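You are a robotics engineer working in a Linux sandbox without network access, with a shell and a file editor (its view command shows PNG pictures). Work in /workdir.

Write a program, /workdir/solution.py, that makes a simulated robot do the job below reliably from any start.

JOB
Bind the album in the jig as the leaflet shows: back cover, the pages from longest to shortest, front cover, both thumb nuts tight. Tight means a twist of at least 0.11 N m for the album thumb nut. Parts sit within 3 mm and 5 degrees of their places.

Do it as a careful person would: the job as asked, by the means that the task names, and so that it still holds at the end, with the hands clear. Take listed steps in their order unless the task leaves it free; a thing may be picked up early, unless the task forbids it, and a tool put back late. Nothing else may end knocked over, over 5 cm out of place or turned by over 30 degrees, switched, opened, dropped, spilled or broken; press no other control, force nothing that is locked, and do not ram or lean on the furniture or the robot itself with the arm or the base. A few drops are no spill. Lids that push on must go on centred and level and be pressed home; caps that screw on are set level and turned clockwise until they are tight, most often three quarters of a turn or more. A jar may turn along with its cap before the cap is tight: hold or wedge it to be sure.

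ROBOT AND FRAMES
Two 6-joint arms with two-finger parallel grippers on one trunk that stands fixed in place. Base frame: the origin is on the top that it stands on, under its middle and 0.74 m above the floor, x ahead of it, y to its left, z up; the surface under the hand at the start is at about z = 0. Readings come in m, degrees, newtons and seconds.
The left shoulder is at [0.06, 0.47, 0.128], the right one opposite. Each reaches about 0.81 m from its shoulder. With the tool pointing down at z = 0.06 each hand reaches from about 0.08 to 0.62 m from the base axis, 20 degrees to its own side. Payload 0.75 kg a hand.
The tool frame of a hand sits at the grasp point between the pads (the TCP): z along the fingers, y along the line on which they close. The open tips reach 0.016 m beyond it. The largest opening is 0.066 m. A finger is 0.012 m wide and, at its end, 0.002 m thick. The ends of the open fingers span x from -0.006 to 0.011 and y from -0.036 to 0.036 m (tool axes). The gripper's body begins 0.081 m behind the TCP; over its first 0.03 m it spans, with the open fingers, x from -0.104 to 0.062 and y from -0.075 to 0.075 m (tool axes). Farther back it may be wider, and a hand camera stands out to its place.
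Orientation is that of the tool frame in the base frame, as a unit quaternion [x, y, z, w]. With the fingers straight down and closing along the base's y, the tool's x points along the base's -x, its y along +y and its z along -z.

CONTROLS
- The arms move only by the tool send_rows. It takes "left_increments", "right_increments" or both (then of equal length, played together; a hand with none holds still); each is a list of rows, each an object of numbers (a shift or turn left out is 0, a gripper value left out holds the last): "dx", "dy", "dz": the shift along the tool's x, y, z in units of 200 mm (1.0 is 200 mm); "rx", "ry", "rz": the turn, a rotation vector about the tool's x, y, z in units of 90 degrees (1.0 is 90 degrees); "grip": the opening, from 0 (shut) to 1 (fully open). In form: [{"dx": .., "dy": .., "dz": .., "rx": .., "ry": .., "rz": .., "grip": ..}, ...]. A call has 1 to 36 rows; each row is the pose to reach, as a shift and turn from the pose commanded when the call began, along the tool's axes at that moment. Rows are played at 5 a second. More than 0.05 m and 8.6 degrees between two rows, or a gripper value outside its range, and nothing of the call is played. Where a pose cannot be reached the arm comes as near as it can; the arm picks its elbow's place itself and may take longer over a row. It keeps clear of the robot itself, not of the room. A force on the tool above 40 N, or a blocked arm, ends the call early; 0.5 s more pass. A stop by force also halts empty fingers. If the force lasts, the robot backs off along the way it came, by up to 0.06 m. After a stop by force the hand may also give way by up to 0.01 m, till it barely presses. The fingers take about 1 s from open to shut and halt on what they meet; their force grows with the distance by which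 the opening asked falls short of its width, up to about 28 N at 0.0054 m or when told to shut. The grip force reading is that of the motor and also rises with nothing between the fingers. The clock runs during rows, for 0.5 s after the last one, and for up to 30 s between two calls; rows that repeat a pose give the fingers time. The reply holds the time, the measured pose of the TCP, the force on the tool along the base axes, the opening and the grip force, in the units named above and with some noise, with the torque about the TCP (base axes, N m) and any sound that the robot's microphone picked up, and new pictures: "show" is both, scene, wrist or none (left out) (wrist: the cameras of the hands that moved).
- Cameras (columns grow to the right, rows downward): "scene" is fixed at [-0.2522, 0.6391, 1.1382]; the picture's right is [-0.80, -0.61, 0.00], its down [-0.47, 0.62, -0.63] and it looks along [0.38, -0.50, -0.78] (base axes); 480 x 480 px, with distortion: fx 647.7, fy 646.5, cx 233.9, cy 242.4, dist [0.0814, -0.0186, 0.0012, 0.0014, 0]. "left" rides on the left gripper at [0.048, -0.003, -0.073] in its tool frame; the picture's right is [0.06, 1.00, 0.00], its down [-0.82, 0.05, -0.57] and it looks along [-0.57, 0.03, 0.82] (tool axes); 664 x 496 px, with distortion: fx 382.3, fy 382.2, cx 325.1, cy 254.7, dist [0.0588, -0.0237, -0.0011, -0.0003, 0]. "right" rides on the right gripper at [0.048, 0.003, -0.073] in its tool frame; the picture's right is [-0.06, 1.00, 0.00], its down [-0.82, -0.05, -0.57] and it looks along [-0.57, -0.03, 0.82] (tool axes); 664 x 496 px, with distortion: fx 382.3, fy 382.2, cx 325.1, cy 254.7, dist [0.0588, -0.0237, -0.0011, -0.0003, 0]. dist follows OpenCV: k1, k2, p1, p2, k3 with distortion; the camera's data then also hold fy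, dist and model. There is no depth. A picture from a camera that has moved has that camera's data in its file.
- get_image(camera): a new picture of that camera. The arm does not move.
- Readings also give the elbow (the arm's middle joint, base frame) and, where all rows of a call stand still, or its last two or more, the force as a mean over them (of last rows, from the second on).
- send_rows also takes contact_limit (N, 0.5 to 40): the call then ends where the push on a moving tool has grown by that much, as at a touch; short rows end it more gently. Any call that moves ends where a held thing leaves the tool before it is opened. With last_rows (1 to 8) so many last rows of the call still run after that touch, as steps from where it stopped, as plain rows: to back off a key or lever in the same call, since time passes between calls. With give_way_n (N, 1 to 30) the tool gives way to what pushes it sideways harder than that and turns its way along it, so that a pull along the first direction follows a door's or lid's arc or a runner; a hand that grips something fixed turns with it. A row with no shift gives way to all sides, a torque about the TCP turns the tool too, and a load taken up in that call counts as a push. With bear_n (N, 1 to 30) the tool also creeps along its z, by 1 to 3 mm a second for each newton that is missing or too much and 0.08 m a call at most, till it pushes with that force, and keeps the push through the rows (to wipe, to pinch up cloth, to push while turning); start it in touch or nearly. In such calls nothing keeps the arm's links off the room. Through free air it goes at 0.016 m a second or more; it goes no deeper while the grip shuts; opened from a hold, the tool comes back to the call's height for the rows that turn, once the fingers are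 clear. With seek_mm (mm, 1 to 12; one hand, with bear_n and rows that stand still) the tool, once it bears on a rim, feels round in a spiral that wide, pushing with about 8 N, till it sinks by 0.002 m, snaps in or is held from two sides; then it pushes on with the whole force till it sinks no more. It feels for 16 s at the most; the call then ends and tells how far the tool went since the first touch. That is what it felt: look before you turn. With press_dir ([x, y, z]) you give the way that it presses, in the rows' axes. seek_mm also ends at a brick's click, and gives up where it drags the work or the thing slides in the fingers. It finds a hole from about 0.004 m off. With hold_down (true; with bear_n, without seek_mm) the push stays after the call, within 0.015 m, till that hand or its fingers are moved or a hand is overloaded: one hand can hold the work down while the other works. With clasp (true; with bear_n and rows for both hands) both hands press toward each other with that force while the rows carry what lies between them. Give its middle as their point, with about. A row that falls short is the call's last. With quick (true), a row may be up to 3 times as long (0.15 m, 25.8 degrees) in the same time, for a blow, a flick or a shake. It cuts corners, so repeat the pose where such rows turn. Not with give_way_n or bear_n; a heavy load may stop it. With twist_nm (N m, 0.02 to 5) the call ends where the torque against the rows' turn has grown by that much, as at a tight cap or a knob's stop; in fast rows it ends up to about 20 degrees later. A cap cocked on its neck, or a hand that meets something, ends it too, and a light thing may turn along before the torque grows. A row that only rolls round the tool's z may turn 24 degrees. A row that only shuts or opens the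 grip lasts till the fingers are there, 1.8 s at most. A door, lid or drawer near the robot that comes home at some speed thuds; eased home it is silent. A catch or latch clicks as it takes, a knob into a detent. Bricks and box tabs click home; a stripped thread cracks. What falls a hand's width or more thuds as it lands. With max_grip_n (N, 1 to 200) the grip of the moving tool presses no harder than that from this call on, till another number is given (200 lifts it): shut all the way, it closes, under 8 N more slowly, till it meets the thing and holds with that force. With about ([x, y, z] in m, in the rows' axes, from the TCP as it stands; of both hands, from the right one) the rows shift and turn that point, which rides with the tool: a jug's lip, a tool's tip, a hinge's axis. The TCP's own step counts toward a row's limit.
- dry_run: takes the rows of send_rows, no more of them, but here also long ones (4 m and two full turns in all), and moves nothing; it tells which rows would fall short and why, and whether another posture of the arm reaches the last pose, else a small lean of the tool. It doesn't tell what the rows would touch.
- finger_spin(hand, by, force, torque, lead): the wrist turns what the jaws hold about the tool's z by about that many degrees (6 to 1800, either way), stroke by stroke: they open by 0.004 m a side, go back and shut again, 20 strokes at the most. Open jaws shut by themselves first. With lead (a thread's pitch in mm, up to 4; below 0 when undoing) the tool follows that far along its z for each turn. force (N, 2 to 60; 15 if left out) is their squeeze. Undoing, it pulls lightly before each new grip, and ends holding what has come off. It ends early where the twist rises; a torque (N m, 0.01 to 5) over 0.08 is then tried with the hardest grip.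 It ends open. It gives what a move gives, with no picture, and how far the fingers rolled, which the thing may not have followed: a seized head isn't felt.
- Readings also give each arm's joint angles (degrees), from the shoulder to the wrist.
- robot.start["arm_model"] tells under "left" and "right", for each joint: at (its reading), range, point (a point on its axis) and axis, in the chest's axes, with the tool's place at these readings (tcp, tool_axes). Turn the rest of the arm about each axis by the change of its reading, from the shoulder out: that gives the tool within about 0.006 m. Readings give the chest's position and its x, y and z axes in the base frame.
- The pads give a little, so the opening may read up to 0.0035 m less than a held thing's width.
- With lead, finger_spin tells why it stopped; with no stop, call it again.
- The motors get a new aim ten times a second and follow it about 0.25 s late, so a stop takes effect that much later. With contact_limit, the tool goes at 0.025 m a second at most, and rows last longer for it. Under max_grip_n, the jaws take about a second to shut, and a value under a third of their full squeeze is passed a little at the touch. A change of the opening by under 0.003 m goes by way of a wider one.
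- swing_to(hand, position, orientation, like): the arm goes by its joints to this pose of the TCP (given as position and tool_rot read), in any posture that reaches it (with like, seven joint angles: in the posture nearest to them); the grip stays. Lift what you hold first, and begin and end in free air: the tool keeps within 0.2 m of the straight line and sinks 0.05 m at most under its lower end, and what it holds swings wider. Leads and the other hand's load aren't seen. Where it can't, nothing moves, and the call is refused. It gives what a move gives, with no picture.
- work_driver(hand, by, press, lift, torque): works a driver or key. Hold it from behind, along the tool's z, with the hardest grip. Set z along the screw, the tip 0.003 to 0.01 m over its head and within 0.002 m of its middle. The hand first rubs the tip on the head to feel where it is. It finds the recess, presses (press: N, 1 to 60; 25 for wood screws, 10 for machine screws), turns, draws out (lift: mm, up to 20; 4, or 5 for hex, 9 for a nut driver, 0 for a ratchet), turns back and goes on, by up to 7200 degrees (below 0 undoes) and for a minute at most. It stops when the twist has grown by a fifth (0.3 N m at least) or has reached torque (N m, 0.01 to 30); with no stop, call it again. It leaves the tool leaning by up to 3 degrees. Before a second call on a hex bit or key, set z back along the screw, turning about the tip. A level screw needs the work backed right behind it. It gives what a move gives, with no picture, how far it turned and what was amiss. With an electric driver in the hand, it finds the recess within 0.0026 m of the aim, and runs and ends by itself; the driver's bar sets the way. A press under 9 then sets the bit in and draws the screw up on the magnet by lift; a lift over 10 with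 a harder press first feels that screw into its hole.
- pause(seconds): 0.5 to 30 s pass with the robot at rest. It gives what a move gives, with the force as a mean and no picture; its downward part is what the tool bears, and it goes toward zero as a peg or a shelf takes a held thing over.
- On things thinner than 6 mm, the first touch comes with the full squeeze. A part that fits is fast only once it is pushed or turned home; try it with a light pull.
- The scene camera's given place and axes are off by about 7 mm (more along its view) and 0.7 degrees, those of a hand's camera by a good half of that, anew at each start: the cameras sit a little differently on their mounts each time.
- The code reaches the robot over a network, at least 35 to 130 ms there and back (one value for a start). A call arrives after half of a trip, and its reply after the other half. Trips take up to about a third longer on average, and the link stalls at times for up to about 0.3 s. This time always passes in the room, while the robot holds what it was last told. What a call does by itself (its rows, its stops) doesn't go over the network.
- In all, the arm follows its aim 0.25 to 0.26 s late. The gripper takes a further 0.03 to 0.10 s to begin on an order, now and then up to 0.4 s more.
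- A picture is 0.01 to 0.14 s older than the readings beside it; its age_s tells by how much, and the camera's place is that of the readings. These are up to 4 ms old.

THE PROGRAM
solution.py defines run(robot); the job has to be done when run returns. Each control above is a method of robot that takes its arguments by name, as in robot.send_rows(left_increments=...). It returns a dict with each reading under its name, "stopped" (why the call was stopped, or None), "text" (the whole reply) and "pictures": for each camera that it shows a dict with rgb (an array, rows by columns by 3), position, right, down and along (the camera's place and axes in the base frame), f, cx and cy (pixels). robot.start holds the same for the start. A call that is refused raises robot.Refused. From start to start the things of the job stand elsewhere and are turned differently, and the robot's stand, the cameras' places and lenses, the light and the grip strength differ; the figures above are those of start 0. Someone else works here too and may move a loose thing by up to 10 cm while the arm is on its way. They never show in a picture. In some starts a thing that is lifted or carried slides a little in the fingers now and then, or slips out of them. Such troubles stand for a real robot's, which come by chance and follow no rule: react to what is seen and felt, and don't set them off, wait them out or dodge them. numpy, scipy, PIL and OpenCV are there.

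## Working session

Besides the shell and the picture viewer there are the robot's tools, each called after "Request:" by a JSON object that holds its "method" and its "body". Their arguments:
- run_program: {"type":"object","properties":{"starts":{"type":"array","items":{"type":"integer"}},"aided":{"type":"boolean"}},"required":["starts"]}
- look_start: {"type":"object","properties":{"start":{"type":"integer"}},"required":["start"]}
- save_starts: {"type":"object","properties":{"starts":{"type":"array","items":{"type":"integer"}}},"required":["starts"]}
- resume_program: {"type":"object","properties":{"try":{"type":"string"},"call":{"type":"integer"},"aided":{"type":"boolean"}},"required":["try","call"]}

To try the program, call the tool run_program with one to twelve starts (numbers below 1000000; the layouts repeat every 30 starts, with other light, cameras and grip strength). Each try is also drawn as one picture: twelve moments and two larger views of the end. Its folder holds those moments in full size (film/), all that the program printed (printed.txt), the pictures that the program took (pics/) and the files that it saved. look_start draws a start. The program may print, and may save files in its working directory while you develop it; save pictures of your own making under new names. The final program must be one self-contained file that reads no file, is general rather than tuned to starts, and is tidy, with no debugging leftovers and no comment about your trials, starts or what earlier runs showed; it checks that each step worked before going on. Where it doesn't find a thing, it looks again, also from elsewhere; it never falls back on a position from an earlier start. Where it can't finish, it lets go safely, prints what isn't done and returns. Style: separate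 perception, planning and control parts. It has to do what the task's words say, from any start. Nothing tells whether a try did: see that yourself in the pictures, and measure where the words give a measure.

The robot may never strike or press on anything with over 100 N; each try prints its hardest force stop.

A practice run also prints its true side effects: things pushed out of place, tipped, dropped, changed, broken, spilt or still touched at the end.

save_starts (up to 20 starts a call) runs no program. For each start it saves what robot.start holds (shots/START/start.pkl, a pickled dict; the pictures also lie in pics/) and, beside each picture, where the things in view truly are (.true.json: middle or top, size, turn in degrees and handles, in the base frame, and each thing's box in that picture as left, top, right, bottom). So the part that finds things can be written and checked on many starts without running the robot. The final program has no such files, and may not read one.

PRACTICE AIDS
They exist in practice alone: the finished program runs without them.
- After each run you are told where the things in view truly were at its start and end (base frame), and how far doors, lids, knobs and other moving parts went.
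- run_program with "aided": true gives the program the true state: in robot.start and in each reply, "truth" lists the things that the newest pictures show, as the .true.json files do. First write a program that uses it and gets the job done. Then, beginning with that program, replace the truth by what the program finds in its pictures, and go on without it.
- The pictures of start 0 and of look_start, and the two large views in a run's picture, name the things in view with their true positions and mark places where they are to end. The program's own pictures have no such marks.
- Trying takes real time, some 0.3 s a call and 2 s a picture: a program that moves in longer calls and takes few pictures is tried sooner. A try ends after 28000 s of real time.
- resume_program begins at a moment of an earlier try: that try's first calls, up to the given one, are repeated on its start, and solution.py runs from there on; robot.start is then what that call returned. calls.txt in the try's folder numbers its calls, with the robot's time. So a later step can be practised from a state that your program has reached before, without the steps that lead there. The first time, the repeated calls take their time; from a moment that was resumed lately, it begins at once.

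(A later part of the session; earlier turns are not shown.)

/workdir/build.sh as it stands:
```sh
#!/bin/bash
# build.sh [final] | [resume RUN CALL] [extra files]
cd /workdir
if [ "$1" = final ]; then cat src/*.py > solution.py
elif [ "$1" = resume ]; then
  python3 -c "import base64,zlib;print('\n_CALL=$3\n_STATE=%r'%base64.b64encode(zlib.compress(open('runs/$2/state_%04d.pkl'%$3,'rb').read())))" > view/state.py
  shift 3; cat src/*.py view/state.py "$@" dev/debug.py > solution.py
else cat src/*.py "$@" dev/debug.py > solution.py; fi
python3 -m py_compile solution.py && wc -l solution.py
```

```bash
cd /workdir && cat src/45_scene.py src/50_planning.py
```

```text
class Shot:
    """A picture, with the arm and the joint readings at which it was taken."""

    def __init__(self, model, q, view):
        self.model, self.q, self.view = model, q, view

    def camera(self):
        return self.model.camera(self.q)


class Scene:
    """What is known of the things. The album is known by its top: first the jig, then the sheet put in last."""

    def __init__(self):
        self.sheets = [make_sheet(number, *sheet) for number, sheet in enumerate(SHEETS)]
        self.nuts = [make_nut("first thumb nut"), make_nut("second thumb nut")]
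        self.album = make_jig()
        self.things = [self.album] + self.sheets + self.nuts
        self.sightings = []
        self.held, self.held_at = None, None
        self.on_post = {}           # for each nut that sits on a post, the number of that post

    def placed(self, thing):
        """The other things that rest somewhere, with their poses."""
        return [(other, other.pose) for other in self.things if other is not thing and other.landmark]

    def around(self, shot, thing):
        """The other things and their poses in the camera's frame."""
        to_camera = inv(shot.camera())
        placed = [(other, to_camera @ at) for other, at in self.placed(thing)]
        if self.held and self.held is not thing:
            placed.append((self.held, inv(shot.model.mount) @ self.held_at))
        return placed

    def candidates(self, shot, thing, floor, doubt):
        """The fits that a search of the picture leads to, as (score, fit), the best first."""
        camera, found = shot.camera(), []
        others = self.around(shot, thing)
        two_ways = thing in self.sheets and not thing.under
        for score, rough in search(shot.view, camera, thing, floor, 4 if thing.is_round else 2):
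            fits = [Fit(shot.view, thing, inv(camera) @ rough @ turn("z", flip), doubt, others, (20, 12, 6, 3, 2))
                    for flip in ((0, np.pi) if two_ways else (0,))]
            fit, marks = fits[0], 1
            if two_ways:
                shown = [marks_shown(shot.view, thing, fit.at) * fit.share for fit in fits]
                fit, marks = fits[int(np.argmax(shown))], abs(shown[0] - shown[1])
            if score > 0.45 and marks > 0.2 and fit.share > 0.72 and fit.count > 60:
                found.append((score + fit.share, fit))
        return sorted(found, key=lambda pair: -pair[0])

    def first_sight(self, shots):
        """Finds the jig and the sheets while the arms' errors are still unknown, and so calibrates the arms."""
        landmarks = []
        for thing in [self.album] + self.sheets:
            floor = 0.0 if thing is self.album else RAIL_TOP
            found = [(score, shot, fit) for shot in shots
                     for score, fit in self.candidates(shot, thing, floor, spread(10, 20, 6, 6))[:1]]
            if not found:
                continue
            _, shot, fit = max(found, key=lambda entry: entry[0])
            landmark = Landmark(shot.camera() @ fit.at, floor)
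            landmarks.append((thing, landmark))
            for _, shot, fit in found:
                if thing is self.album and (inv(landmark.pose) @ shot.camera() @ fit.at)[0, 0] < 0:
                    fit = Fit(shot.view, thing, fit.at @ turn("z", np.pi), spread(10, 20, 6, 6), reaches=(3, 2))
                gap = inv(landmark.pose) @ shot.camera() @ fit.at
                if np.linalg.norm(gap[:2, 3]) < 90 * MM and gap[0, 0] > np.cos(25 * DEG):
                    self.sightings.append(Sighting(shot.model, shot.q, landmark, fit))
        if self.sightings:
            calibrate(self.sightings, 12)
            self.sightings = [s for s in self.sightings if s.misfit < 10]
            calibrate(self.sightings)
        for thing, landmark in landmarks:
            if any(s.landmark is landmark for s in self.sightings):
                thing.landmark = landmark

    def found_at(self, shot, thing, fit):
        """Gives the thing a new place, with a floor if it lies flat at the height of one."""
        at = shot.camera() @ fit.at
        floor = min((0.0, BOARD_TOP, RAIL_TOP), key=lambda height: abs(height - at[2, 3]))
        if thing is self.album:
            thing.landmark = Landmark(at, thing.seat)
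        elif thing.is_round:
            thing.landmark = Landmark(at, at[2, 3], 10 * MM)
        else:
            thing.landmark = Landmark(at, floor if abs(floor - at[2, 3]) < 2 * MM and lean_of(at) < 2 * DEG else None)
        self.sightings.append(Sighting(shot.model, shot.q, thing.landmark, fit))

    def find(self, shot, thing):
        """Searches the picture for a thing whose place is not known."""
        if thing is self.album:
            tries = [(thing.seat, spread(6, 2, 1, 6))]
        elif thing.is_round:
            tries = [(BOARD_TOP, spread(6, 3, 1, 1)), (thing.seat, spread(6, 5, 1, 1))]
        else:
            tries = [(10 * MM, spread(8, 10, 6, 6)), (45 * MM, spread(8, 10, 8, 6))]
        for floor, doubt in tries:
            for _, fit in self.candidates(shot, thing, floor, doubt):
                taken = thing.is_round and any(
                    np.linalg.norm(np.cross(unit(fit.at[:3, 3]), at[:3, 3])) < 1.5 * NUT_RADIUS
                    for other, at in self.around(shot, thing) if other.is_round)
                if -5 * MM < (shot.camera() @ fit.at)[2, 3] < 75 * MM and not taken:
                    self.found_at(shot, thing, fit)
                    calibrate(self.sightings, 2)
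                    return True
        return False

    def notice(self, shot, afresh=None):
        """Checks every thing that should be in the picture, and returns those that were seen.

        The place of the thing given as afresh is taken from this picture alone."""
        camera, seen, gone = shot.camera(), [], []
        for thing, at in self.placed(None):
            doubt = spread(4, 2, 1, 3) if thing.landmark.floor is not None else spread(4, 4, 3, 3)
            fit = Fit(shot.view, thing, inv(camera) @ at, doubt, self.around(shot, thing))
            if fit.share > 0.65 and fit.count >= (45 if thing.is_round else 25):
                if thing is afresh:
                    self.found_at(shot, thing, fit)
                else:
                    self.sightings.append(Sighting(shot.model, shot.q, thing.landmark, fit))
                seen.append((thing, fit, self.sightings[-1]))
            elif fit.share < 0.4 and fit.in_view > (25 if thing.is_round else 60):
                gone.append(thing)
        if seen:
            calibrate(self.sightings)
        moved = [entry for entry in seen if entry[2].misfit > 8]
        for thing, fit, sighting in moved:
            self.sightings.remove(sighting)
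            self.found_at(shot, thing, fit)
        if moved:
            calibrate(self.sightings)
        for thing in gone:
            thing.lose()
        seen = [entry[0] for entry in seen] + [thing for thing in gone if self.find(shot, thing)]
        if self.album in seen and len(self.album.posts):
            self.measure_posts(shot)
        return seen

    def measure_posts(self, shot):
        """Corrects where the posts stand within the play of the top sheet's holes."""
        album, post = self.album, make_post()
        top = inv(shot.camera()) @ album.pose
        others = self.around(shot, album) + [(Thing(album.name, album.solids[:1]), top)]
        posts = album.posts.copy()
        for k, (x, y) in enumerate(posts):
            fit = Fit(shot.view, post, top @ shift(x, y, BED_TOP - album.seat), spread(0.8, 0.1, 0.1, 0.1), others,
                      (6, 3, 2))
            if fit.share > 0.7 and fit.count >= 11 and np.linalg.norm(fit.at[:3, 3]) < 200 * MM:
                posts[k] = (inv(top) @ fit.at)[:2, 3]
        self.set_posts(posts, 1.3 * MM)

    def set_posts(self, posts, play):
        middles = binding_points(self.album)
        off = posts - middles
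        self.album.posts = middles + unit(off) * np.minimum(np.linalg.norm(off, axis=1, keepdims=True), play)

    def post_tips(self):
        album = self.album
        return apply(album.pose, [(x, y, BED_TOP + POST_TOP - album.seat) for x, y in album.posts])

    def post_under(self, nut):
        """The number of the post that a nut sits on, or None."""
        if nut.landmark:
            off = nut.pose[:3, 3] - self.post_tips()
            for number, (x, y, z) in enumerate(off):
                if np.hypot(x, y) < 4 * MM and z < -2 * MM:
                    return number
        return None

    def check_held(self, shot):
        """Measures how the held thing lies in the fingers; False if it is not seen there."""
        thing = self.held
        expected, others = inv(shot.model.mount) @ self.held_at, self.around(shot, thing)
        for doubt, reaches in ((spread(3, 2, 2, 2), (12, 6, 3, 2)), (spread(8, 5, 8, 5), (45, 30, 20, 12, 6, 3, 2))):
            fit = Fit(shot.view, thing, expected, doubt, others, reaches)
            if fit.share > 0.7 and fit.count >= 25:
                self.held_at = shot.model.mount @ fit.at
                return True
        return False

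    def check_at(self, shot, thing, at):
        """Looks for a thing that was let go at this pose."""
        fit = Fit(shot.view, thing, inv(shot.camera()) @ at, spread(3, 3, 2, 2), self.around(shot, thing),
                  (20, 12, 6, 3, 2))
        if fit.share > 0.72 and fit.count > (45 if thing.is_round else 60):
            self.found_at(shot, thing, fit)
        return thing.landmark is not None

    def put_on_top(self, sheet, place):
        """Makes a sheet that is seen to be seated the album's top; place is where it was meant to lie."""
        old, at = self.album, level(*sheet.pose[:2, 3], sheet.seat, heading_of(sheet.pose))
        sheet.under = [solid.moved(shift(z=-sheet.seat) @ inv(flat(place)) @ flat(old.pose) @ shift(z=old.seat))
                       for solid in old.solids + old.under]
        sheet.landmark.floor = sheet.seat
        self.things.remove(old)
        self.album = sheet
        self.set_posts(apply(inv(at) @ place, np.c_[binding_points(sheet), [0, 0]])[:, :2], 0.5 * MM * bool(sheet.holes))
        calibrate(self.sightings, 2)


# ======================================================================================
# Planning: where each part goes, and which hand takes it how
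# ======================================================================================

SHEET_DEPTH, NUT_DEPTH = 12.5 * MM, 21 * MM     # from the TCP down to the underside of the held part
FINGERTIP = 16.8 * MM
CARRY_HEIGHT = 80 * MM                          # of the lowest point of the hand and its load
VIEW_HEIGHT = 115 * MM
NUT_AHEAD = 0.5 * MM                            # along the tool's x: towards the middle of the pads
NUT_OPENING = 2 * NUT_RADIUS + 14 * MM
STROKE = 310 * DEG


def strain(model, *tools):
    """How near the poses come to the limits of an arm; infinite where one is out of its reach."""
    kinematics, total = model.kinematics, 0.0
    for tool in tools:
        q = model.readings_for(tool)
        room = np.minimum(q - kinematics.limits[0], kinematics.limits[1] - q).min()
        bend = q[2] * kinematics.sense[2] - kinematics.crook
        if room < 5 * DEG or bend < 16 * DEG:
            return np.inf
        total += max(0, 1 - room / (25 * DEG)) ** 2 + 4 * max(0, 1 - bend / (50 * DEG)) ** 2
    return total


class Grip:
    """An arm and the pose of its fingers in the part's frame; lean tips the part while it is put down."""

    def __init__(self, side, tool, cost, lean=0.0):
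        self.side, self.tool, self.cost, self.lean = side, tool, cost, lean


def resting(thing, model):
    """A thing's pose as an arm is to take it: level if it nearly is, and facing away from the shoulder if round."""
    if thing.is_round:
        return facing_out(model, thing.pose[:3, 3])
    return flat(thing.pose, thing.pose[2, 3]) if lean_of(thing.pose) < 3 * DEG else thing.pose


def facing_out(model, point):
    x, y, _ = point - model.kinematics.shoulder
    return level(*point, np.arctan2(y, x))


def sheet_place(scene, sheet, heading):
    """Where a sheet belongs: the back cover in the jig about this way round, the others with holes round the posts."""
    if sheet is scene.sheets[0]:
        jig = flat(scene.album.pose, sheet.seat)
        return jig @ turn("z", 0 if np.cos(heading_of(jig) - heading) > 0 else np.pi)
    first, second = scene.post_tips()[:, :2]
    x, y = second - first
    return level(*(first + second) / 2, sheet.seat, np.arctan2(y, x)) @ shift(*-binding_points(sheet).mean(0))


def tipped(place, lean):
    """The place, tipped about the line of the holes."""
    return place @ shift(y=HOLES_FROM_MIDDLE) @ turn("x", lean) @ shift(y=-HOLES_FROM_MIDDLE)


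def plan_sheet(models, sheet, place):
    """The easiest grip with which one arm can take a sheet across its width and lower it at the place."""
    between_holes = binding_points(sheet)[:, 0].mean()
    grips = []
    for lean in (0, 5, -5, 10, -10, 15, -15):
        low = tipped(place, lean * DEG)
        high = raised(low, CARRY_HEIGHT + 5 * MM - place[2, 3])
        for side, model in models.items():
            start = resting(sheet, model)
            for flip in (0, np.pi):
                for along in np.arange(-18, 19, 9) * MM:
                    for pitch in np.arange(-20, 26, 5) * DEG:
                        tool = hand_pose(along, 0, 0, flip, pitch) @ shift(z=-SHEET_DEPTH)
                        cost = strain(model, high @ tool, low @ tool, start @ tool, raised(start, 70 * MM) @ tool)
                        cost += (pitch / (15 * DEG)) ** 2 + ((along - between_holes / 3) / (25 * MM)) ** 2
                        grips.append(Grip(side, tool, cost + (lean / 6) ** 2, lean * DEG))
        best = min(grips, key=lambda grip: grip.cost)
        if best.cost < 4:
            break
    return best


def plan_nut(models, nut, target):
    """The easiest grip with which one arm can take a nut and set it down upright at a point."""
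    grips = []
    for side, model in models.items():
        start, end = resting(nut, model), facing_out(model, target)
        for pitch in np.arange(-15, 31, 5) * DEG:
            lead = 8 * MM * max(0, np.sin(pitch))
            tool = hand_pose(0, 0, NUT_DEPTH - FINGERTIP + lead / 2, 0, pitch) @ shift(x=-lead, z=-FINGERTIP)
            cost = strain(model, start @ tool, raised(start, 70 * MM) @ tool, end @ tool,
                          raised(end, CARRY_HEIGHT - target[2]) @ tool)
            grips.append(Grip(side, tool, cost + (pitch / (15 * DEG)) ** 2))
    return min(grips, key=lambda grip: grip.cost)


def plan_post(models, scene, nut):
    """The number of the free post that suits a nut best, while the other nut gets the other one."""
    tips = scene.post_tips()
    free = [k for k in (0, 1) if k not in scene.on_post.values()]
    others = [other for other in scene.nuts if other is not nut and other.landmark and len(free) == 2]
    return min(free, key=lambda k: sum(min(plan_nut(models, one, tips[post]).cost, 100)
                                       for one, post in zip([nut] + others, (k, 1 - k))))


def screwing_pose(model, point):
    """Fingers straight down round a nut that stands at this point, the wrist turned back for a stroke."""
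    return facing_out(model, point) @ hand_pose(0, 0, NUT_DEPTH + 1.5 * MM, STROKE / 2) @ shift(x=-NUT_AHEAD)


def screwing_side(models, tip):
    """The arm that reaches best to screw a nut down on the post with this tip, and its strain."""
    tools = {side: screwing_pose(model, tip) for side, model in models.items()}
    return min((strain(models[side], raised(tool, -10 * MM), raised(tool, 22 * MM)), side)
               for side, tool in tools.items())[::-1]


def free_turn(nut):
    """How far a nut on its post can be turned before it may meet the cover."""
    return (nut.pose[2, 3] - nut.seat - 1.2 * MM) / THREAD_PITCH * 2 * np.pi


def plan_album(models, scene):
    """The album's heading: flush end to the left as in the leaflet, if the arms can work well that way."""
    def cost(heading):
        first = flat(scene.album.pose) @ turn("z", heading - heading_of(scene.album.pose))
        total = 3 * np.sin(heading)
        for sheet in scene.sheets[:2] + scene.sheets[-2:-1]:
            if sheet.landmark:
                along = (binding_points(scene.sheets[0]) - binding_points(sheet))[0, 0]
                total += plan_sheet(models, sheet, first @ shift(along, 0, sheet.seat)).cost / 3
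        return total

    return min((heading_of(scene.album.pose) + flip for flip in (0, np.pi)), key=cost)


def view_from(model, tool, points, slopes):
    """The nearest pose in reach, level with a tool pose, that shows a point in one of these directions.

    A direction is given by its slopes against the fingers: ahead of the camera, and aside."""
    camera = (tool @ model.mount)[:3, 3]
    poses = []
    for point in points:
        for ahead, aside in slopes:
            ray = tool[:3, :3] @ (-ahead, aside, 1)
            poses.append(shift(*(point - camera - ray * (point - camera)[2] / ray[2])) @ tool)
    for share in (1, 0.7, 0.4):
        for other in sorted(poses, key=lambda other: distance(other, tool)):
            other = tool + share * (other - tool)
            if np.isfinite(strain(model, other)):
                return other
    return tool


def survey_poses(side):
    """Views over an arm's half of the table, with the wrist in many postures."""
    s = 1 if side == "left" else -1
    return [hand_pose(x, s * y, z, s * heading * DEG, pitch * DEG) for x, y, z, heading, pitch in (
        (0.19, 0.36, 0.23, 0, -12), (0.18, 0.17, 0.23, 0, -12), (0.28, 0.10, 0.19, -90, -5),
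        (0.27, 0.16, 0.16, 60, -10), (0.30, 0.33, 0.15, -30, -15))]


def search_poses(models, near):
    """Pairs of an arm and a pose to look from: round the point where a thing was last, then over the whole table."""
    pairs = []
    for side in sorted(models, key=lambda side: np.linalg.norm(models[side].kinematics.shoulder - near)):
        model = models[side]
        for swing, back, height in ((0, 0.06, 0.17), (-50, 0.05, 0.14), (50, 0.05, 0.14)):
            ground = flat(facing_out(model, near)) @ turn("z", swing * DEG)
            pairs.append((side, ground @ hand_pose(-back, 0, height, 0)))
    pairs += [(side, tool) for side in dict(pairs) for tool in survey_poses(side)]
    return [(side, tool) for side, tool in pairs if np.isfinite(strain(models[side], tool))]


def parking_pose(side):
    return hand_pose(0.28, 0.47 if side == "left" else -0.47, 0.2, 0)
```

```bash
cd /workdir && cat src/60_control.py dev/debug.py
```

```text
# ======================================================================================
# Control: moving one arm to true poses through its soft, sticky joints
# ======================================================================================

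class Trouble(Exception):
    """A step did not work out."""


class Arm:
    TRAIL = np.array([0.19, 0.55, 0.45, 0.1, 0.05, 0.2]) * DEG      # how far a moving joint lags behind its aim
    SLACK = np.array([0.06, 0.05, 0.1, 0.15, 0.1, 0.25]) * DEG      # errors too small to correct
    FULL_OPENING = 66 * MM

    def __init__(self, robot, side):
        self.robot, self.side = robot, side
        start = robot.start
        self.kinematics = Kinematics(start["arm_model"][side], np.array(start["chest position"]))
        self.read(start)
        picture = start["pictures"][side]
        axes = Rotation.from_matrix(np.array([picture[key] for key in ("right", "down", "along")]).T)
        mount = inv(self.kinematics.forward(self.q)) @ pose(axes.as_matrix(), picture["position"])
        self.model = ArmModel(self.kinematics, mount)
        self.aim, self.way = self.q.copy(), np.zeros(6)
        self.white, self.parked = None, False

    def read(self, reply):
        rotation = Rotation.from_quat(reply[self.side + "_tool_rot"]).as_matrix()
        self.q = self.kinematics.inverse(pose(rotation, reply[self.side + "_position"]))
        self.gap = reply[self.side + "_finger_gap"]
        self.twist = -rotation[:, 2] @ reply[self.side + "_torque"]
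        return reply

    def tool(self):
        return self.model.tool(self.q)

    def picture(self):
        self.read(self.robot.pause(seconds=0.5))
        return View(self.robot.get_image(camera=self.side)["pictures"][self.side])

    def shot(self, view, q, gap):
        view.sort_materials(self.white, inv(self.model.mount), gap)
        return Shot(self.model, q, view)

    def look(self):
        view = self.picture()
        return self.shot(view, self.q, self.gap)

    def send(self, rows, **options):
        self.parked = False
        reply = self.read(self.robot.send_rows(**{self.side + "_increments": rows}, **options))
        if reply["stopped"]:
            self.aim, self.way = self.q.copy(), np.zeros(6)
            raise Trouble(f"the {self.side} arm stopped: {reply['stopped']}")

    def follow(self, path, **options):
        """Leads the aim through up to 36 poses."""
        rows = unstep(inv(self.kinematics.forward(self.aim)) @ path)
        for before, row in zip(rows, rows[1:]):
            if before[3:] @ row[3:] < -1:
                row[3:] -= 2 * np.pi * unit(row[3:])
        rows /= np.repeat((0.2, 90 * DEG), 3)
        self.aim = self.kinematics.inverse(path[-1])
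        self.send([dict(zip(("dx", "dy", "dz", "rx", "ry", "rz"), map(float, row))) for row in rows], **options)

    def set_opening(self, gap):
        self.send([{"grip": float(np.clip(gap / self.FULL_OPENING, 0, 1))}] * 2)

    def drive(self, aim, stride):
        """Moves the aim there in a straight line, easing in and out, by at most this much a row."""
        origin = self.aim
        ends = self.kinematics.forward(np.array([origin, aim]))
        swing = abs(aim - origin)[[0, 3, 5]].sum() + abs((aim - origin)[[1, 2, 4]].sum())
        length = max(distance(*ends) / stride, swing / (7 * DEG))
        shares = np.interp(np.linspace(0, 1, int(length * 1.25) + 2)[1:], (0, 0.2, 0.8, 1), (0, 0.125, 0.875, 1))
        path = self.kinematics.forward(origin + shares[:, None] * (aim - origin))
        path[:, :3, 3] = ends[0, :3, 3] + shares[:, None] * (ends[1] - ends[0])[:3, 3]
        path = np.concatenate([path, path[-1:]])
        for first in range(0, len(path), 36):
            self.follow(path[first:first + 36])

    def move(self, tool, stride=35 * MM):
        """One move to a pose. Each joint's aim leads as far as it does now, and crosses the play where it reverses."""
        twist = unstep(inv(tool) @ self.tool())[3:]
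        twist = np.clip(twist, -0.3 * DEG, 0.3 * DEG) * (abs(twist) < 0.6 * DEG)
        goal = self.model.readings_for(tool @ step(np.r_[0, 0, 0, twist]))
        needed = abs(goal - self.q) > self.SLACK
        way = np.where(needed, np.sign(goal - self.q), self.way)
        lead = np.clip(self.aim - self.q + self.TRAIL * (way - self.way), -2.5 * DEG, 2.5 * DEG)
        self.way = way
        self.drive(np.where(needed, goal + lead, self.aim), stride)

    def miss(self, tool):
        """How far the fingers are beside a pose, a turn counting at 30 mm, and how far above it."""
        now = self.tool()
        beside = np.hypot(np.linalg.norm((now - tool)[:2, 3]), 30 * MM * np.linalg.norm(unstep(inv(now) @ tool)[3:]))
        return beside, now[2, 3] - tool[2, 3]

    def lower(self, tool, stride=7 * MM):
        """Goes down to a pose in short, corrected steps; returns how far above it something held the hand up."""
        stuck = 0
        while stuck < 2:
            height = self.miss(tool)[1]
            if height < 1 * MM:
                break
            wanted = height / np.ceil(height / stride)
            self.move(raised(tool, height - wanted), 8 * MM)
            stuck = stuck + 1 if height - self.miss(tool)[1] < 0.3 * wanted else 0
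        return self.miss(tool)[1]

    def line_up(self, tool, tolerance):
        """Creeps down towards a pose until the fingers are right above it. Joints that keep their way run true."""
        for _ in range(4):
            self.lower(raised(tool, 5 * MM))
            for _ in range(6):
                beside, height = self.miss(tool)
                if beside < tolerance:
                    return
                if height < 0.5 * MM:
                    break
                self.move(raised(tool, height - 1.5 * MM))
            self.move(raised(tool, 20 * MM))
        raise Trouble(f"the {self.side} hand could not be lined up")

    def rise(self, height):
        """Lifts the TCP straight up to at least this height."""
        tool = self.tool()
        if tool[2, 3] < height - 3 * MM:
            self.move(raised(tool, height - tool[2, 3]), 15 * MM)

    def withdraw(self, gap):
        """Opens the fingers this far, draws them up and then opens them fully."""
        self.set_opening(gap)
        self.rise(VIEW_HEIGHT)
        if gap < self.FULL_OPENING:
            self.set_opening(self.FULL_OPENING)

    def travel(self, tool, depth=FINGERTIP):
        """Goes to a pose in free air; depth is how far the fingers or their load reach down below the TCP."""
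        if np.linalg.norm((self.tool() - tool)[:2, 3]) > 15 * MM:
            self.rise(CARRY_HEIGHT + depth)
        self.move(tool)

    def park(self):
        if not self.parked:
            self.travel(parking_pose(self.side))
            self.parked = True


class Stroke:
    """One turn of the wrist round a nut, to and fro.

    The wrist's lead bears the weight of the camera, so it turns with the hand; the arm's lead does not."""

    PUSH, REST = 5.5 * MM, 2 * MM   # how far the aim lies beyond the fingers: to press a little, or not

    def __init__(self, arm):
        self.arm, self.angle, self.sunk = arm, 0.0, 0.0
        self.lead = arm.aim - arm.TRAIL * arm.way - arm.q
        self.start = arm.kinematics.forward(arm.q)
        self.sag = inv(self.start) @ arm.kinematics.forward(arm.q + self.lead * (0, 0, 0, 1, 1, 0))

    def go(self, angles, depths):
        kinematics = self.arm.kinematics
        poses = self.start @ turn("z", np.array(angles)) @ pose(pos=np.outer(depths, (0, 0, 1))) @ self.sag
        aims = np.array([kinematics.inverse(t) for t in poses]) + self.lead * (1, 1, 1, 0, 0, 0)
        self.angle, self.arm.way = angles[-1], np.zeros(6)
        self.arm.follow(kinematics.forward(aims), quick=True)

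    def steps_to(self, angle):
        return np.linspace(self.angle, angle, int(abs(angle - self.angle) / (22 * DEG)) + 2)[1:]

    def turn_free(self, angle):
        """Turns the open fingers to this angle; returns the twist that is read."""
        angles = self.steps_to(angle)
        self.go(angles, np.full(len(angles), self.sunk + self.REST))
        return self.arm.twist

    def screw(self, angle):
        """Turns clockwise by this much and follows the thread with a light push; returns the twist that is read."""
        angles = self.steps_to(self.angle + angle)
        depths = angles / (2 * np.pi) * THREAD_PITCH
        self.sunk = depths[-1]
        self.go(angles, depths + self.PUSH)
        return self.arm.twist

    def let_go(self):
        self.turn_free(self.angle)
        self.arm.set_opening(NUT_OPENING)


# ---- development logger (not part of the final program) ----
import pickle as _pk, time as _time, traceback as _tb
np.set_printoptions(linewidth=200, suppress=True, precision=2)
_log = open("log.txt", "w", buffering=1); _LIMITS = globals().get("_LIMITS", (1700, 9)); _D = {"troubles": 0, "pics": 0, "t": 0, "calls": 0, "moves": [], "shots": []}
_U = spread(1, 1, 1, 1)
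def _say(*a): print("[%5.1f c%d p%d]" % (_D["t"], _D["calls"], _D["pics"]), *a, file=_log)
def _p(t): return np.r_[t[:3, 3] / MM, heading_of(t) / DEG, lean_of(t) / DEG]
_print = print
def print(*a, **k):
    if "file" not in k: _say("PRINT", *a); _D["troubles"] += 1
    _print(*a, **k)
def _wrap(cls, name, after=None, before=None):
    if not hasattr(cls, name): return
    old = getattr(cls, name)
    def new(self, *a, **k):
        b = before(self, *a, **k) if before else None
        r = old(self, *a, **k)
        if after: after(self, r, b, *a, **k)
        return r
    setattr(cls, name, new)
class _Robot:
    def __init__(s, r): s._r = r; s.start = r.start; s.Refused = r.Refused
    def __getattr__(s, n):
        f = getattr(s._r, n)
        def g(**k):
            if _D["t"] - s.start["t"] > _LIMITS[0] or _D["troubles"] > _LIMITS[1]: raise RuntimeError("practice budget used up")
            r = f(**k); _D["calls"] += 1; _D["t"] = r.get("t", _D["t"]); _D["last"] = r if "left_position" in r else _D["last"]
            if r["pictures"]: _D["pics"] += 1
            if r["stopped"] or n not in ("send_rows", "get_image", "pause"): _say(n, {a: b for a, b in k.items() if "incr" not in a}, "STOPPED" if r["stopped"] else "", r["stopped"])
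            ex = [l for l in r["text"].split("\n") if not l.startswith(("t:", "left_", "right_", "chest", "truth")) and "joints allow" not in l and l.strip()]
            if ex and n != "get_image": _say("   TEXT", ex)
            if r.get("truth"): _D["truth"] = r["truth"]
            return r
        return g
def _mv(s, r, b, tool, *a, **k):
    goal = s.model.readings_for(tool); _D["moves"].append((s.side, _D["t"], b[0], b[1], goal, s.aim.copy(), s.q.copy()))
    e = s.tool() ; _say("  move", s.side[0], "to", _p(tool), "err", np.r_[(e - tool)[:3, 3] / MM, unstep(inv(tool) @ e)[3:] / DEG], "F", _D["last"][s.side + "_ft_force"])
_wrap(Arm, "move", _mv, lambda s, *a, **k: (s.aim.copy(), s.q.copy()))
_wrap(Arm, "set_opening", lambda s, r, b, g: _say("  opening", s.side[0], round(g / MM), "->", s.gap, _D["last"][s.side + "_grip_force"]))
_wrap(Arm, "lower", lambda s, r, b, *a, **k: _say("  lowered, left", round(r / MM, 1)))
_wrap(Arm, "follow", lambda s, r, b, path, **k: k and _say("  follow %d q6 %.1f twist %.3f" % (len(path), s.q[5] / DEG, s.twist), r, _p(s.tool()), "F", _D["last"][s.side + "_ft_force"], "gap", s.gap))
_wrap(Binder, "see", lambda s, r, b, shot, th, **k: th is s.scene.album and _say("  album", _p(shot.camera() @ [x for x in s.scene.sightings if x.landmark is th.landmark][-1].at)))
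_wrap(Arm, "settle", lambda s, r, b, tool: _say("  settle", (s.tool() - tool)[:3, 3] / MM, "F", _D["last"][s.side + "_ft_force"]))
_wrap(Binder, "see_on_post", lambda s, r, b, arm, nut: _say("  on post", _p(nut.pose), "height %.1f" % (r / MM), "in hand", (inv(arm.tool()) @ nut.pose)[:3, 3] / MM, "off post", (nut.pose[:3, 3] - s.scene.post_tips()[s.scene.on_post[nut]]) / MM))
_fits = []
_wrap(Fit, "__init__", lambda s, r, b, view, thing, expected, doubt, others=(), *a, **k: _fits.append((s, view, thing, list(others), expected)))
_PAL = np.array([(110,110,110),(255,240,200),(110,60,30),(220,170,100),(140,50,180),(40,80,220),(30,160,60),(255,220,0),(255,120,0),(220,20,20),(0,0,0)], np.uint8)
def _draw(view):
    im = np.ascontiguousarray(view.rgb.astype(np.uint8))
    last = {}
    for e in _fits:
        if e[1] is view and (e[2].name not in last or e[0].count >= last[e[2].name][0].count): last[e[2].name] = e
    for f, v, th, oth, _ in last.values():
        P, px, n, m, sl = outline(v, th, f.at, oth)
        if not len(P): continue
        o, ok = find_edges(v, px, n, m, 3)
        for a, k, e in zip(px, ok, o / sl): cv2.circle(im, tuple((a * 16).round().astype(int)), 20, (0, 255, 255) if k and abs(e) < 1.5 else (255, 0, 255), -1, cv2.LINE_AA, 4)
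    cv2.imwrite("fit_%03d.jpg" % view.number, im[..., ::-1])
_wrap(Arm, "picture", lambda s, r, b: setattr(r, "number", _D["pics"]))
_wrap(Arm, "shot", lambda s, r, b, view, q, gap: _D["shots"].append((view.number, s.side, q, gap, s.white, s.model.mount)))
def _fl(n):
    for f, v, th, oth, ex in _fits[n:]:
        if f.in_view >= 12: _say("    fit", th.name, "%.2f %d/%d" % (f.share, f.count, f.in_view), "d", unstep(inv(ex) @ f.at) / _U, "sd", getattr(f, "doubt", _U * 0) / _U)
def _not(s, r, b, shot, *a):
    _fl(b[0]); _draw(shot.view); _say("  noticed", [(t.name, _p(t.pose)) for t in r if t is s.album or t.landmark not in b[2]], "misfits", np.array([x.misfit for x in s.sightings[b[1]:]])); del _fits[:-12]
_wrap(Scene, "notice", _not, lambda s, shot, *a: (len(_fits), len(s.sightings), [t.landmark for t in s.things]))
_wrap(Scene, "check_held", lambda s, r, b, shot: (_fl(b), _draw(shot.view), _say("  held", r, unstep(inv(hand_pose(0, 0, 0, 0)) @ inv(s.held_at)) / _U)), lambda s, shot: len(_fits))
_wrap(Scene, "check_at", lambda s, r, b, shot, *a: (_fl(b), _draw(shot.view), _say("  check_at", r)), lambda s, *a: len(_fits))
_wrap(Scene, "measure_posts", lambda s, r, b, shot: _say("  posts", (s.album.posts - binding_points(s.album)).ravel() / MM))
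_wrap(Scene, "find", lambda s, r, b, shot, th: _say("  find", th.name, "pic", shot.view.number, r and _p(th.pose)))
def _fs(s, r, b, shots):
    for sh in shots: _draw(sh.view)
    _say("first sight", len(s.sightings), np.array([x.misfit for x in s.sightings]))
    for t in s.things: _say("   ", t.name, t.landmark and (_p(t.pose), sum(x.landmark is t.landmark for x in s.sightings)))
    _fits.clear()
_wrap(Scene, "first_sight", _fs)
def _cal(s):
    for h, m in s.models.items(): _say("cal", h, m.errors[:8] / DEG, m.errors[8:14] / MM, m.errors[14:] / DEG, "mount", m.mount[:3, 3] / MM, "white", s.arms[h].white)
_wrap(Binder, "survey", lambda s, r, b: _cal(s))
_wrap(Binder, "pick", None, lambda s, arm, th, grip, *a, **k: _say("PICK", th.name, arm.side, _p(th.pose), "grip", unstep(inv(hand_pose(0, 0, 0, 0)) @ grip.tool) / _U, "cost %.1f lean %.0f" % (grip.cost, grip.lean / DEG)))
_wrap(Binder, "__init__", lambda s, *a: _D.__setitem__("binder", s))
import sys as _sys, types as _types
_m = _sys.modules["sol"] = _types.ModuleType("sol")
for _k, _v in list(globals().items()):
    if isinstance(_v, type) and _v.__module__ == Binder.__module__ and _v is not Binder: setattr(_m, _k, _v); _v.__module__ = "sol"
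_m.Binder = Binder; Binder.__module__ = "sol"
def _dump(s):
    r = s.arms["left"].robot
    for a in s.arms.values(): a.robot = None
    _pk.dump(s, open("state_%04d.pkl" % _D["calls"], "wb"))
    for a in s.arms.values(): a.robot = r
for _n in ("stack", "set_on", "tighten"): _wrap(Binder, _n, None, lambda s, part: (_dump(s), _say("STEP", part.name)))
_run = run
if "_STATE" in globals():
    def _run(robot):
        import base64, zlib
        b = _D["binder"] = _pk.loads(zlib.decompress(base64.b64decode(_STATE))); _D["calls"] = _CALL; _D["last"] = robot.start
        for a in b.arms.values(): a.robot = robot
        if "_patch" in globals(): _patch(b)
        b.bind()
def run(robot):
    t0 = _time.process_time()
    try: _run(_Robot(robot))
    except BaseException:
        _say(_tb.format_exc()); _print(_tb.format_exc()[-600:])
    b = _D.pop("binder"); _cal(b); _say("cpu", _time.process_time() - t0); _D.pop("last", None)
    _pk.dump(_D, open("dbg.pkl", "wb"))
```

```bash
cd /workdir && cat src/70_job.py; ./build.sh
```

```text
# ======================================================================================
# The job
# ======================================================================================

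ATTEMPTS = 7
TIGHT = 0.11                # N m


class Binder:
    def __init__(self, robot):
        self.arms = {side: Arm(robot, side) for side in ("left", "right")}
        self.models = {side: arm.model for side, arm in self.arms.items()}
        self.scene = Scene()
        self.heading = None         # of the album
        self.holder, self.taken_from = None, None
        self.to_do = self.scene.sheets + self.scene.nuts

    def use(self, side):
        """The arm of this side, with the other one out of its way."""
        self.arms["right" if side == "left" else "left"].park()
        return self.arms[side]

    # ---- looking ----

    def survey(self):
        shots = []
        for side in ("right", "left"):
            arm, taken = self.use(side), []
            for tool in survey_poses(side):
                arm.travel(tool)
                taken.append((arm.picture(), arm.q, arm.gap))
            arm.white = np.median([view.white() for view, _, _ in taken], 0)
            arm.model.mount = fit_fingers([(view, gap) for view, _, gap in taken], arm.model.mount)
            shots += [arm.shot(*entry) for entry in taken]
        self.scene.first_sight(shots)
        for thing in self.scene.things:
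            any(thing.landmark or self.scene.find(shot, thing) for shot in shots)

    def locate(self, thing):
        """Looks for a thing from one place after another, unless it is known where it is."""
        if thing.landmark:
            return
        near = np.array([0.25, 0, 0]) if thing.last_pose is None else thing.last_pose[:3, 3]
        for side, tool in search_poses(self.models, near):
            arm = self.use(side)
            arm.travel(tool)
            shot = arm.look()
            if self.scene.find(shot, thing):
                return
        raise Trouble(f"the {thing.name} is not found")

    def see(self, shot, thing, afresh=False):
        """Makes sure that the picture shows a thing about where it was."""
        before = thing.pose
        if before is None or thing not in self.scene.notice(shot, thing if afresh else None):
            thing.lose()
            raise Trouble(f"the {thing.name} is not seen where it was")
        if distance(before, thing.pose) > 10 * MM:
            raise Trouble(f"the {thing.name} has moved")

    def see_album(self, arm, tool):
        """Measures the album with the empty hand, held as it will be for the next part."""
        scene = self.scene
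        middle = scene.post_tips().mean(0) if len(scene.album.posts) else scene.album.pose[:3, 3]
        arm.travel(view_from(arm.model, raised(tool, VIEW_HEIGHT - tool[2, 3]), [middle], [(0.42, 0)]))
        self.see(arm.look(), scene.album, afresh=True)

    def see_held(self):
        shot = self.holder.look()
        if not self.scene.check_held(shot):
            raise Trouble(f"the {self.scene.held.name} is not seen in the fingers")
        return shot

    # ---- handling ----

    def pick(self, arm, thing, grip):
        def tool():
            wanted = resting(thing, arm.model) @ grip.tool
            return raised(wanted, max(0, FINGERTIP - 1 * MM - wanted[2, 3]))

        width = 2 * NUT_RADIUS if thing.is_round else SHEET_WIDTH
        arm.travel(raised(tool(), max(70 * MM, CARRY_HEIGHT + FINGERTIP - tool()[2, 3])))
        self.see(arm.look(), thing)
        arm.move(raised(tool(), 28 * MM), 20 * MM)
        self.see(arm.look(), thing)
        arm.line_up(raised(tool(), (14 if thing.is_round else 8) * MM), 1.5 * MM)
        if arm.lower(tool()) > 7 * MM:
            raise Trouble(f"the fingers did not get down to the {thing.name}")
        held_at = inv(arm.tool()) @ resting(thing, arm.model)
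        held_at[1, 3] = 0
        thing.lose()
        self.holder, self.taken_from = arm, arm.tool()
        self.scene.held, self.scene.held_at = thing, held_at
        arm.set_opening(0)
        if not width - 6 * MM < arm.gap < width + 3 * MM:
            raise Trouble(f"the fingers did not close on the {thing.name}")
        arm.rise(arm.tool()[2, 3] + 20 * MM)
        self.see_held()

    def carry(self, tool):
        """Travels with the held part, keeping its lowest corner above everything."""
        load = apply(self.holder.tool() @ self.scene.held_at, self.scene.held.corners())
        self.holder.travel(tool, max(FINGERTIP, self.holder.tool()[2, 3] - load[:, 2].min()))

    def release(self):
        """Lets go and draws the hand up."""
        arm, thing = self.holder, self.scene.held
        thing.last_pose = arm.tool() @ self.scene.held_at
        self.holder, self.scene.held = None, None
        arm.withdraw(NUT_OPENING if thing.is_round else arm.FULL_OPENING)

    def recover(self):
        """Brings both hands back to open and empty; a part that is still held goes back where it was taken."""
        arm = self.holder
        if arm and arm.gap > 10 * MM:
            self.carry(raised(self.taken_from, max(70 * MM, CARRY_HEIGHT + FINGERTIP - self.taken_from[2, 3])))
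            arm.move(raised(self.taken_from, 20 * MM), 20 * MM)
            arm.lower(raised(self.taken_from, 1 * MM))
        if arm:
            self.release()
        for arm in self.arms.values():
            if arm.gap < arm.FULL_OPENING - 5 * MM:
                arm.withdraw(NUT_OPENING)

    # ---- the steps ----

    def stack(self, sheet):
        scene = self.scene
        self.locate(sheet)
        self.locate(scene.album)
        if self.heading is None:
            self.heading = plan_album(self.models, scene)
        if not self.is_seated(sheet):
            place = sheet_place(scene, sheet, self.heading)
            grip = plan_sheet(self.models, sheet, place)
            if not np.isfinite(grip.cost):
                raise Trouble(f"no arm reaches both the {sheet.name} and the jig")
            arm = self.use(grip.side)
            self.see_album(arm, place @ grip.tool)
            self.pick(arm, sheet, grip)
            self.lay_in(arm, sheet, grip.lean)
            self.release()
            scene.check_at(arm.look(), sheet, sheet_place(scene, sheet, self.heading))
            if not self.is_seated(sheet):
                raise Trouble(f"the {sheet.name} is not seated")
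        scene.put_on_top(sheet, sheet_place(scene, sheet, self.heading))

    def is_seated(self, sheet):
        if not sheet.landmark:
            return False
        off = unstep(inv(sheet_place(self.scene, sheet, self.heading)) @ sheet.pose)
        return (abs(off) < spread(3.5, 1.8, 2.5, 3.5)).all()

    def lay_in(self, arm, sheet, lean):
        """Lowers the held sheet into the jig or over the posts, to where it can be let go."""
        scene = self.scene

        def wanted(height):
            return raised(tipped(sheet_place(scene, sheet, self.heading), lean), height - sheet.seat)

        def tool(height):
            return wanted(height) @ inv(scene.held_at)

        def follows(height):
            self.see_held()
            off = unstep(inv(wanted(height)) @ arm.tool() @ scene.held_at)
            return off[2] < 2.5 * MM and np.linalg.norm(off[3:5]) < 4 * DEG

        entry = BED_TOP + (POST_TOP if sheet.holes else 5 * MM)
        for _ in range(3):
            marks = scene.post_tips() if sheet.holes else apply(scene.album.pose, box((-0.085, 0.085), [0], [entry]))
            above = tool(CARRY_HEIGHT + 5 * MM)
            self.carry(view_from(arm.model, above, marks, [(0.24, -0.55), (0.24, 0.55)]))
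            self.see(self.see_held(), scene.album)
            if not np.isfinite(strain(arm.model, tool(entry), tool(entry + 25 * MM))):
                raise Trouble(f"the {sheet.name} lies badly in the fingers")
            arm.move(tool(entry + 27 * MM))
            arm.lower(tool(entry + 13 * MM))
            self.see_held()
            arm.line_up(tool(entry + 3 * MM), 1.0 * MM)
            tips_below = FINGERTIP - scene.held_at[2, 3] + 1.5 * MM
            end = sheet.seat + (max(tips_below, 0) + 60 * MM * max(0, np.sin(lean)) if sheet.holes else 0)
            midway = max(entry - 6.5 * MM, end)
            arm.lower(tool(midway), 5 * MM)
            if follows(midway) and (midway - end < 2 * MM or arm.lower(tool(end), 9 * MM) < 3 * MM):
                return
            print(f"the {sheet.name} is caught; lifting it again")
            arm.rise(CARRY_HEIGHT + FINGERTIP)
            self.see_held()
        raise Trouble(f"the {sheet.name} does not go down")

    def fasten(self, nut):
        scene = self.scene
        self.locate(scene.album)
        if nut not in scene.on_post:
            self.locate(nut)
            if scene.post_under(nut) is None:
                self.set_on(nut)
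            if scene.post_under(nut) is None:
                raise Trouble(f"the {nut.name} does not sit on a post")
            scene.on_post[nut] = scene.post_under(nut)
        self.tighten(nut)

    def set_on(self, nut):
        """Takes a nut and sets it on the tip of a post."""
        scene = self.scene
        post = plan_post(self.models, scene, nut)
        grip = plan_nut(self.models, nut, scene.post_tips()[post])
        if not np.isfinite(grip.cost):
            raise Trouble(f"no arm reaches both the {nut.name} and its post")
        arm = self.use(grip.side)

        def place(height):
            """The nut's pose with its underside this high above the tip."""
            return raised(facing_out(arm.model, scene.post_tips()[post]), height)

        def tool(height):
            return place(height) @ pose(grip.tool[:3, :3]) @ shift(*-scene.held_at[:3, 3])

        self.see_album(arm, place(0) @ grip.tool)
        self.pick(arm, nut, grip)
        for _ in range(3):
            self.carry(view_from(arm.model, tool(28 * MM), [scene.post_tips()[post]], [(0.2, 0)]))
            self.see(self.see_held(), scene.album)
            arm.move(tool(27 * MM))
            arm.lower(tool(13 * MM))
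            self.see_held()
            arm.line_up(tool(2 * MM), 0.8 * MM)
            arm.lower(tool(-5.5 * MM), 3 * MM)
            self.see_held()
            if (arm.tool() @ scene.held_at - place(0))[2, 3] < -2.5 * MM:
                self.release()
                scene.check_at(arm.look(), nut, place(-4 * MM))
                return
            print(f"the {nut.name} has missed its post; lifting it again")
            arm.rise(CARRY_HEIGHT + NUT_DEPTH)
            self.see_held()
        raise Trouble(f"the {nut.name} does not go on its post")

    def see_on_post(self, arm, nut):
        """Measures a nut on its post; returns how far it is above its seat."""
        scene = self.scene
        shot = arm.look()
        nut.lose()
        self.see(shot, scene.album)
        if not scene.check_at(shot, nut, level(*scene.post_tips()[scene.on_post[nut]][:2], nut.seat + 3 * MM, 0)):
            del scene.on_post[nut]
            raise Trouble(f"the {nut.name} is not seen on its post")
        return nut.pose[2, 3] - nut.seat

    def reach_round(self, arm, nut):
        """Brings the open fingers round a nut on its post."""
        for _ in range(5):
            self.see_on_post(arm, nut)
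            tool = screwing_pose(arm.model, nut.pose[:3, 3])
            off = unstep(inv(tool) @ arm.tool())
            if (abs(off) < spread(1.8, 2.5, 1.3, 10)).all():
                return
            arm.rise(tool[2, 3] + 18 * MM)
            arm.line_up(raised(tool, 1 * MM), 1.2 * MM)
            arm.lower(tool)
        raise Trouble(f"the fingers do not get round the {nut.name}")

    def tighten(self, nut):
        """Screws a nut down stroke by stroke, and goes by the twist once it is near the cover."""
        scene = self.scene
        tip = scene.post_tips()[scene.on_post[nut]]
        side, cost = screwing_side(self.models, tip)
        if not np.isfinite(cost):
            raise Trouble(f"no arm reaches down to the {nut.name}")
        arm = self.use(side)
        arm.travel(raised(screwing_pose(arm.model, tip), 22 * MM))
        arm.set_opening(NUT_OPENING)
        idle = Stroke(arm)
        friction = np.mean([idle.turn_free(angle) for angle in np.arange(1, 7) * 45 * DEG])
        idle.turn_free(0)
        wanted = 1.5 * TIGHT
        for _ in range(13):
            self.reach_round(arm, nut)
            stroke = Stroke(arm)
            arm.set_opening(0)
            if not abs(arm.gap - 2 * NUT_RADIUS) < 4 * MM:
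                raise Trouble(f"the fingers did not close on the {nut.name}")
            twist = self.wind(stroke, free_turn(nut), friction, wanted)
            stroke.let_go()
            if twist > wanted:
                arm.withdraw(NUT_OPENING)
                return
            if twist > 0:
                wanted = max(0.9 * wanted, 1.15 * TIGHT)
            stroke.turn_free(0)
        raise Trouble(f"the {nut.name} does not get tight")

    def wind(self, stroke, free, friction, wanted):
        """Turns a nut until it takes the wanted twist or the fingers slip; returns that twist, or 0 if it runs free."""
        if free > 0:
            stroke.screw(min(free, STROKE))
        twists = [0.0]
        while stroke.angle < STROKE - 5 * DEG:
            twists.append(stroke.screw(15 * DEG) - friction)
            if np.mean(twists[-2:]) > wanted or min(twists[-4:]) > TIGHT / 2:
                return np.mean(twists[-2:])
        return 0.0

    def bind(self):
        if not self.scene.sightings:
            self.survey()
        while self.to_do:
            part = self.to_do[0]
            for _ in range(ATTEMPTS):
                try:
                    self.recover()
                    self.fasten(part) if part.is_round else self.stack(part)
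                    break
                except Trouble as trouble:
                    print(trouble)
            else:
                break
            self.to_do = self.to_do[1:]
        self.recover()
        for arm in self.arms.values():
            arm.park()
        if self.to_do:
            print("not done:", ", ".join(part.name for part in self.to_do))


def run(robot):
    Binder(robot).bind()
1672 solution.py
```

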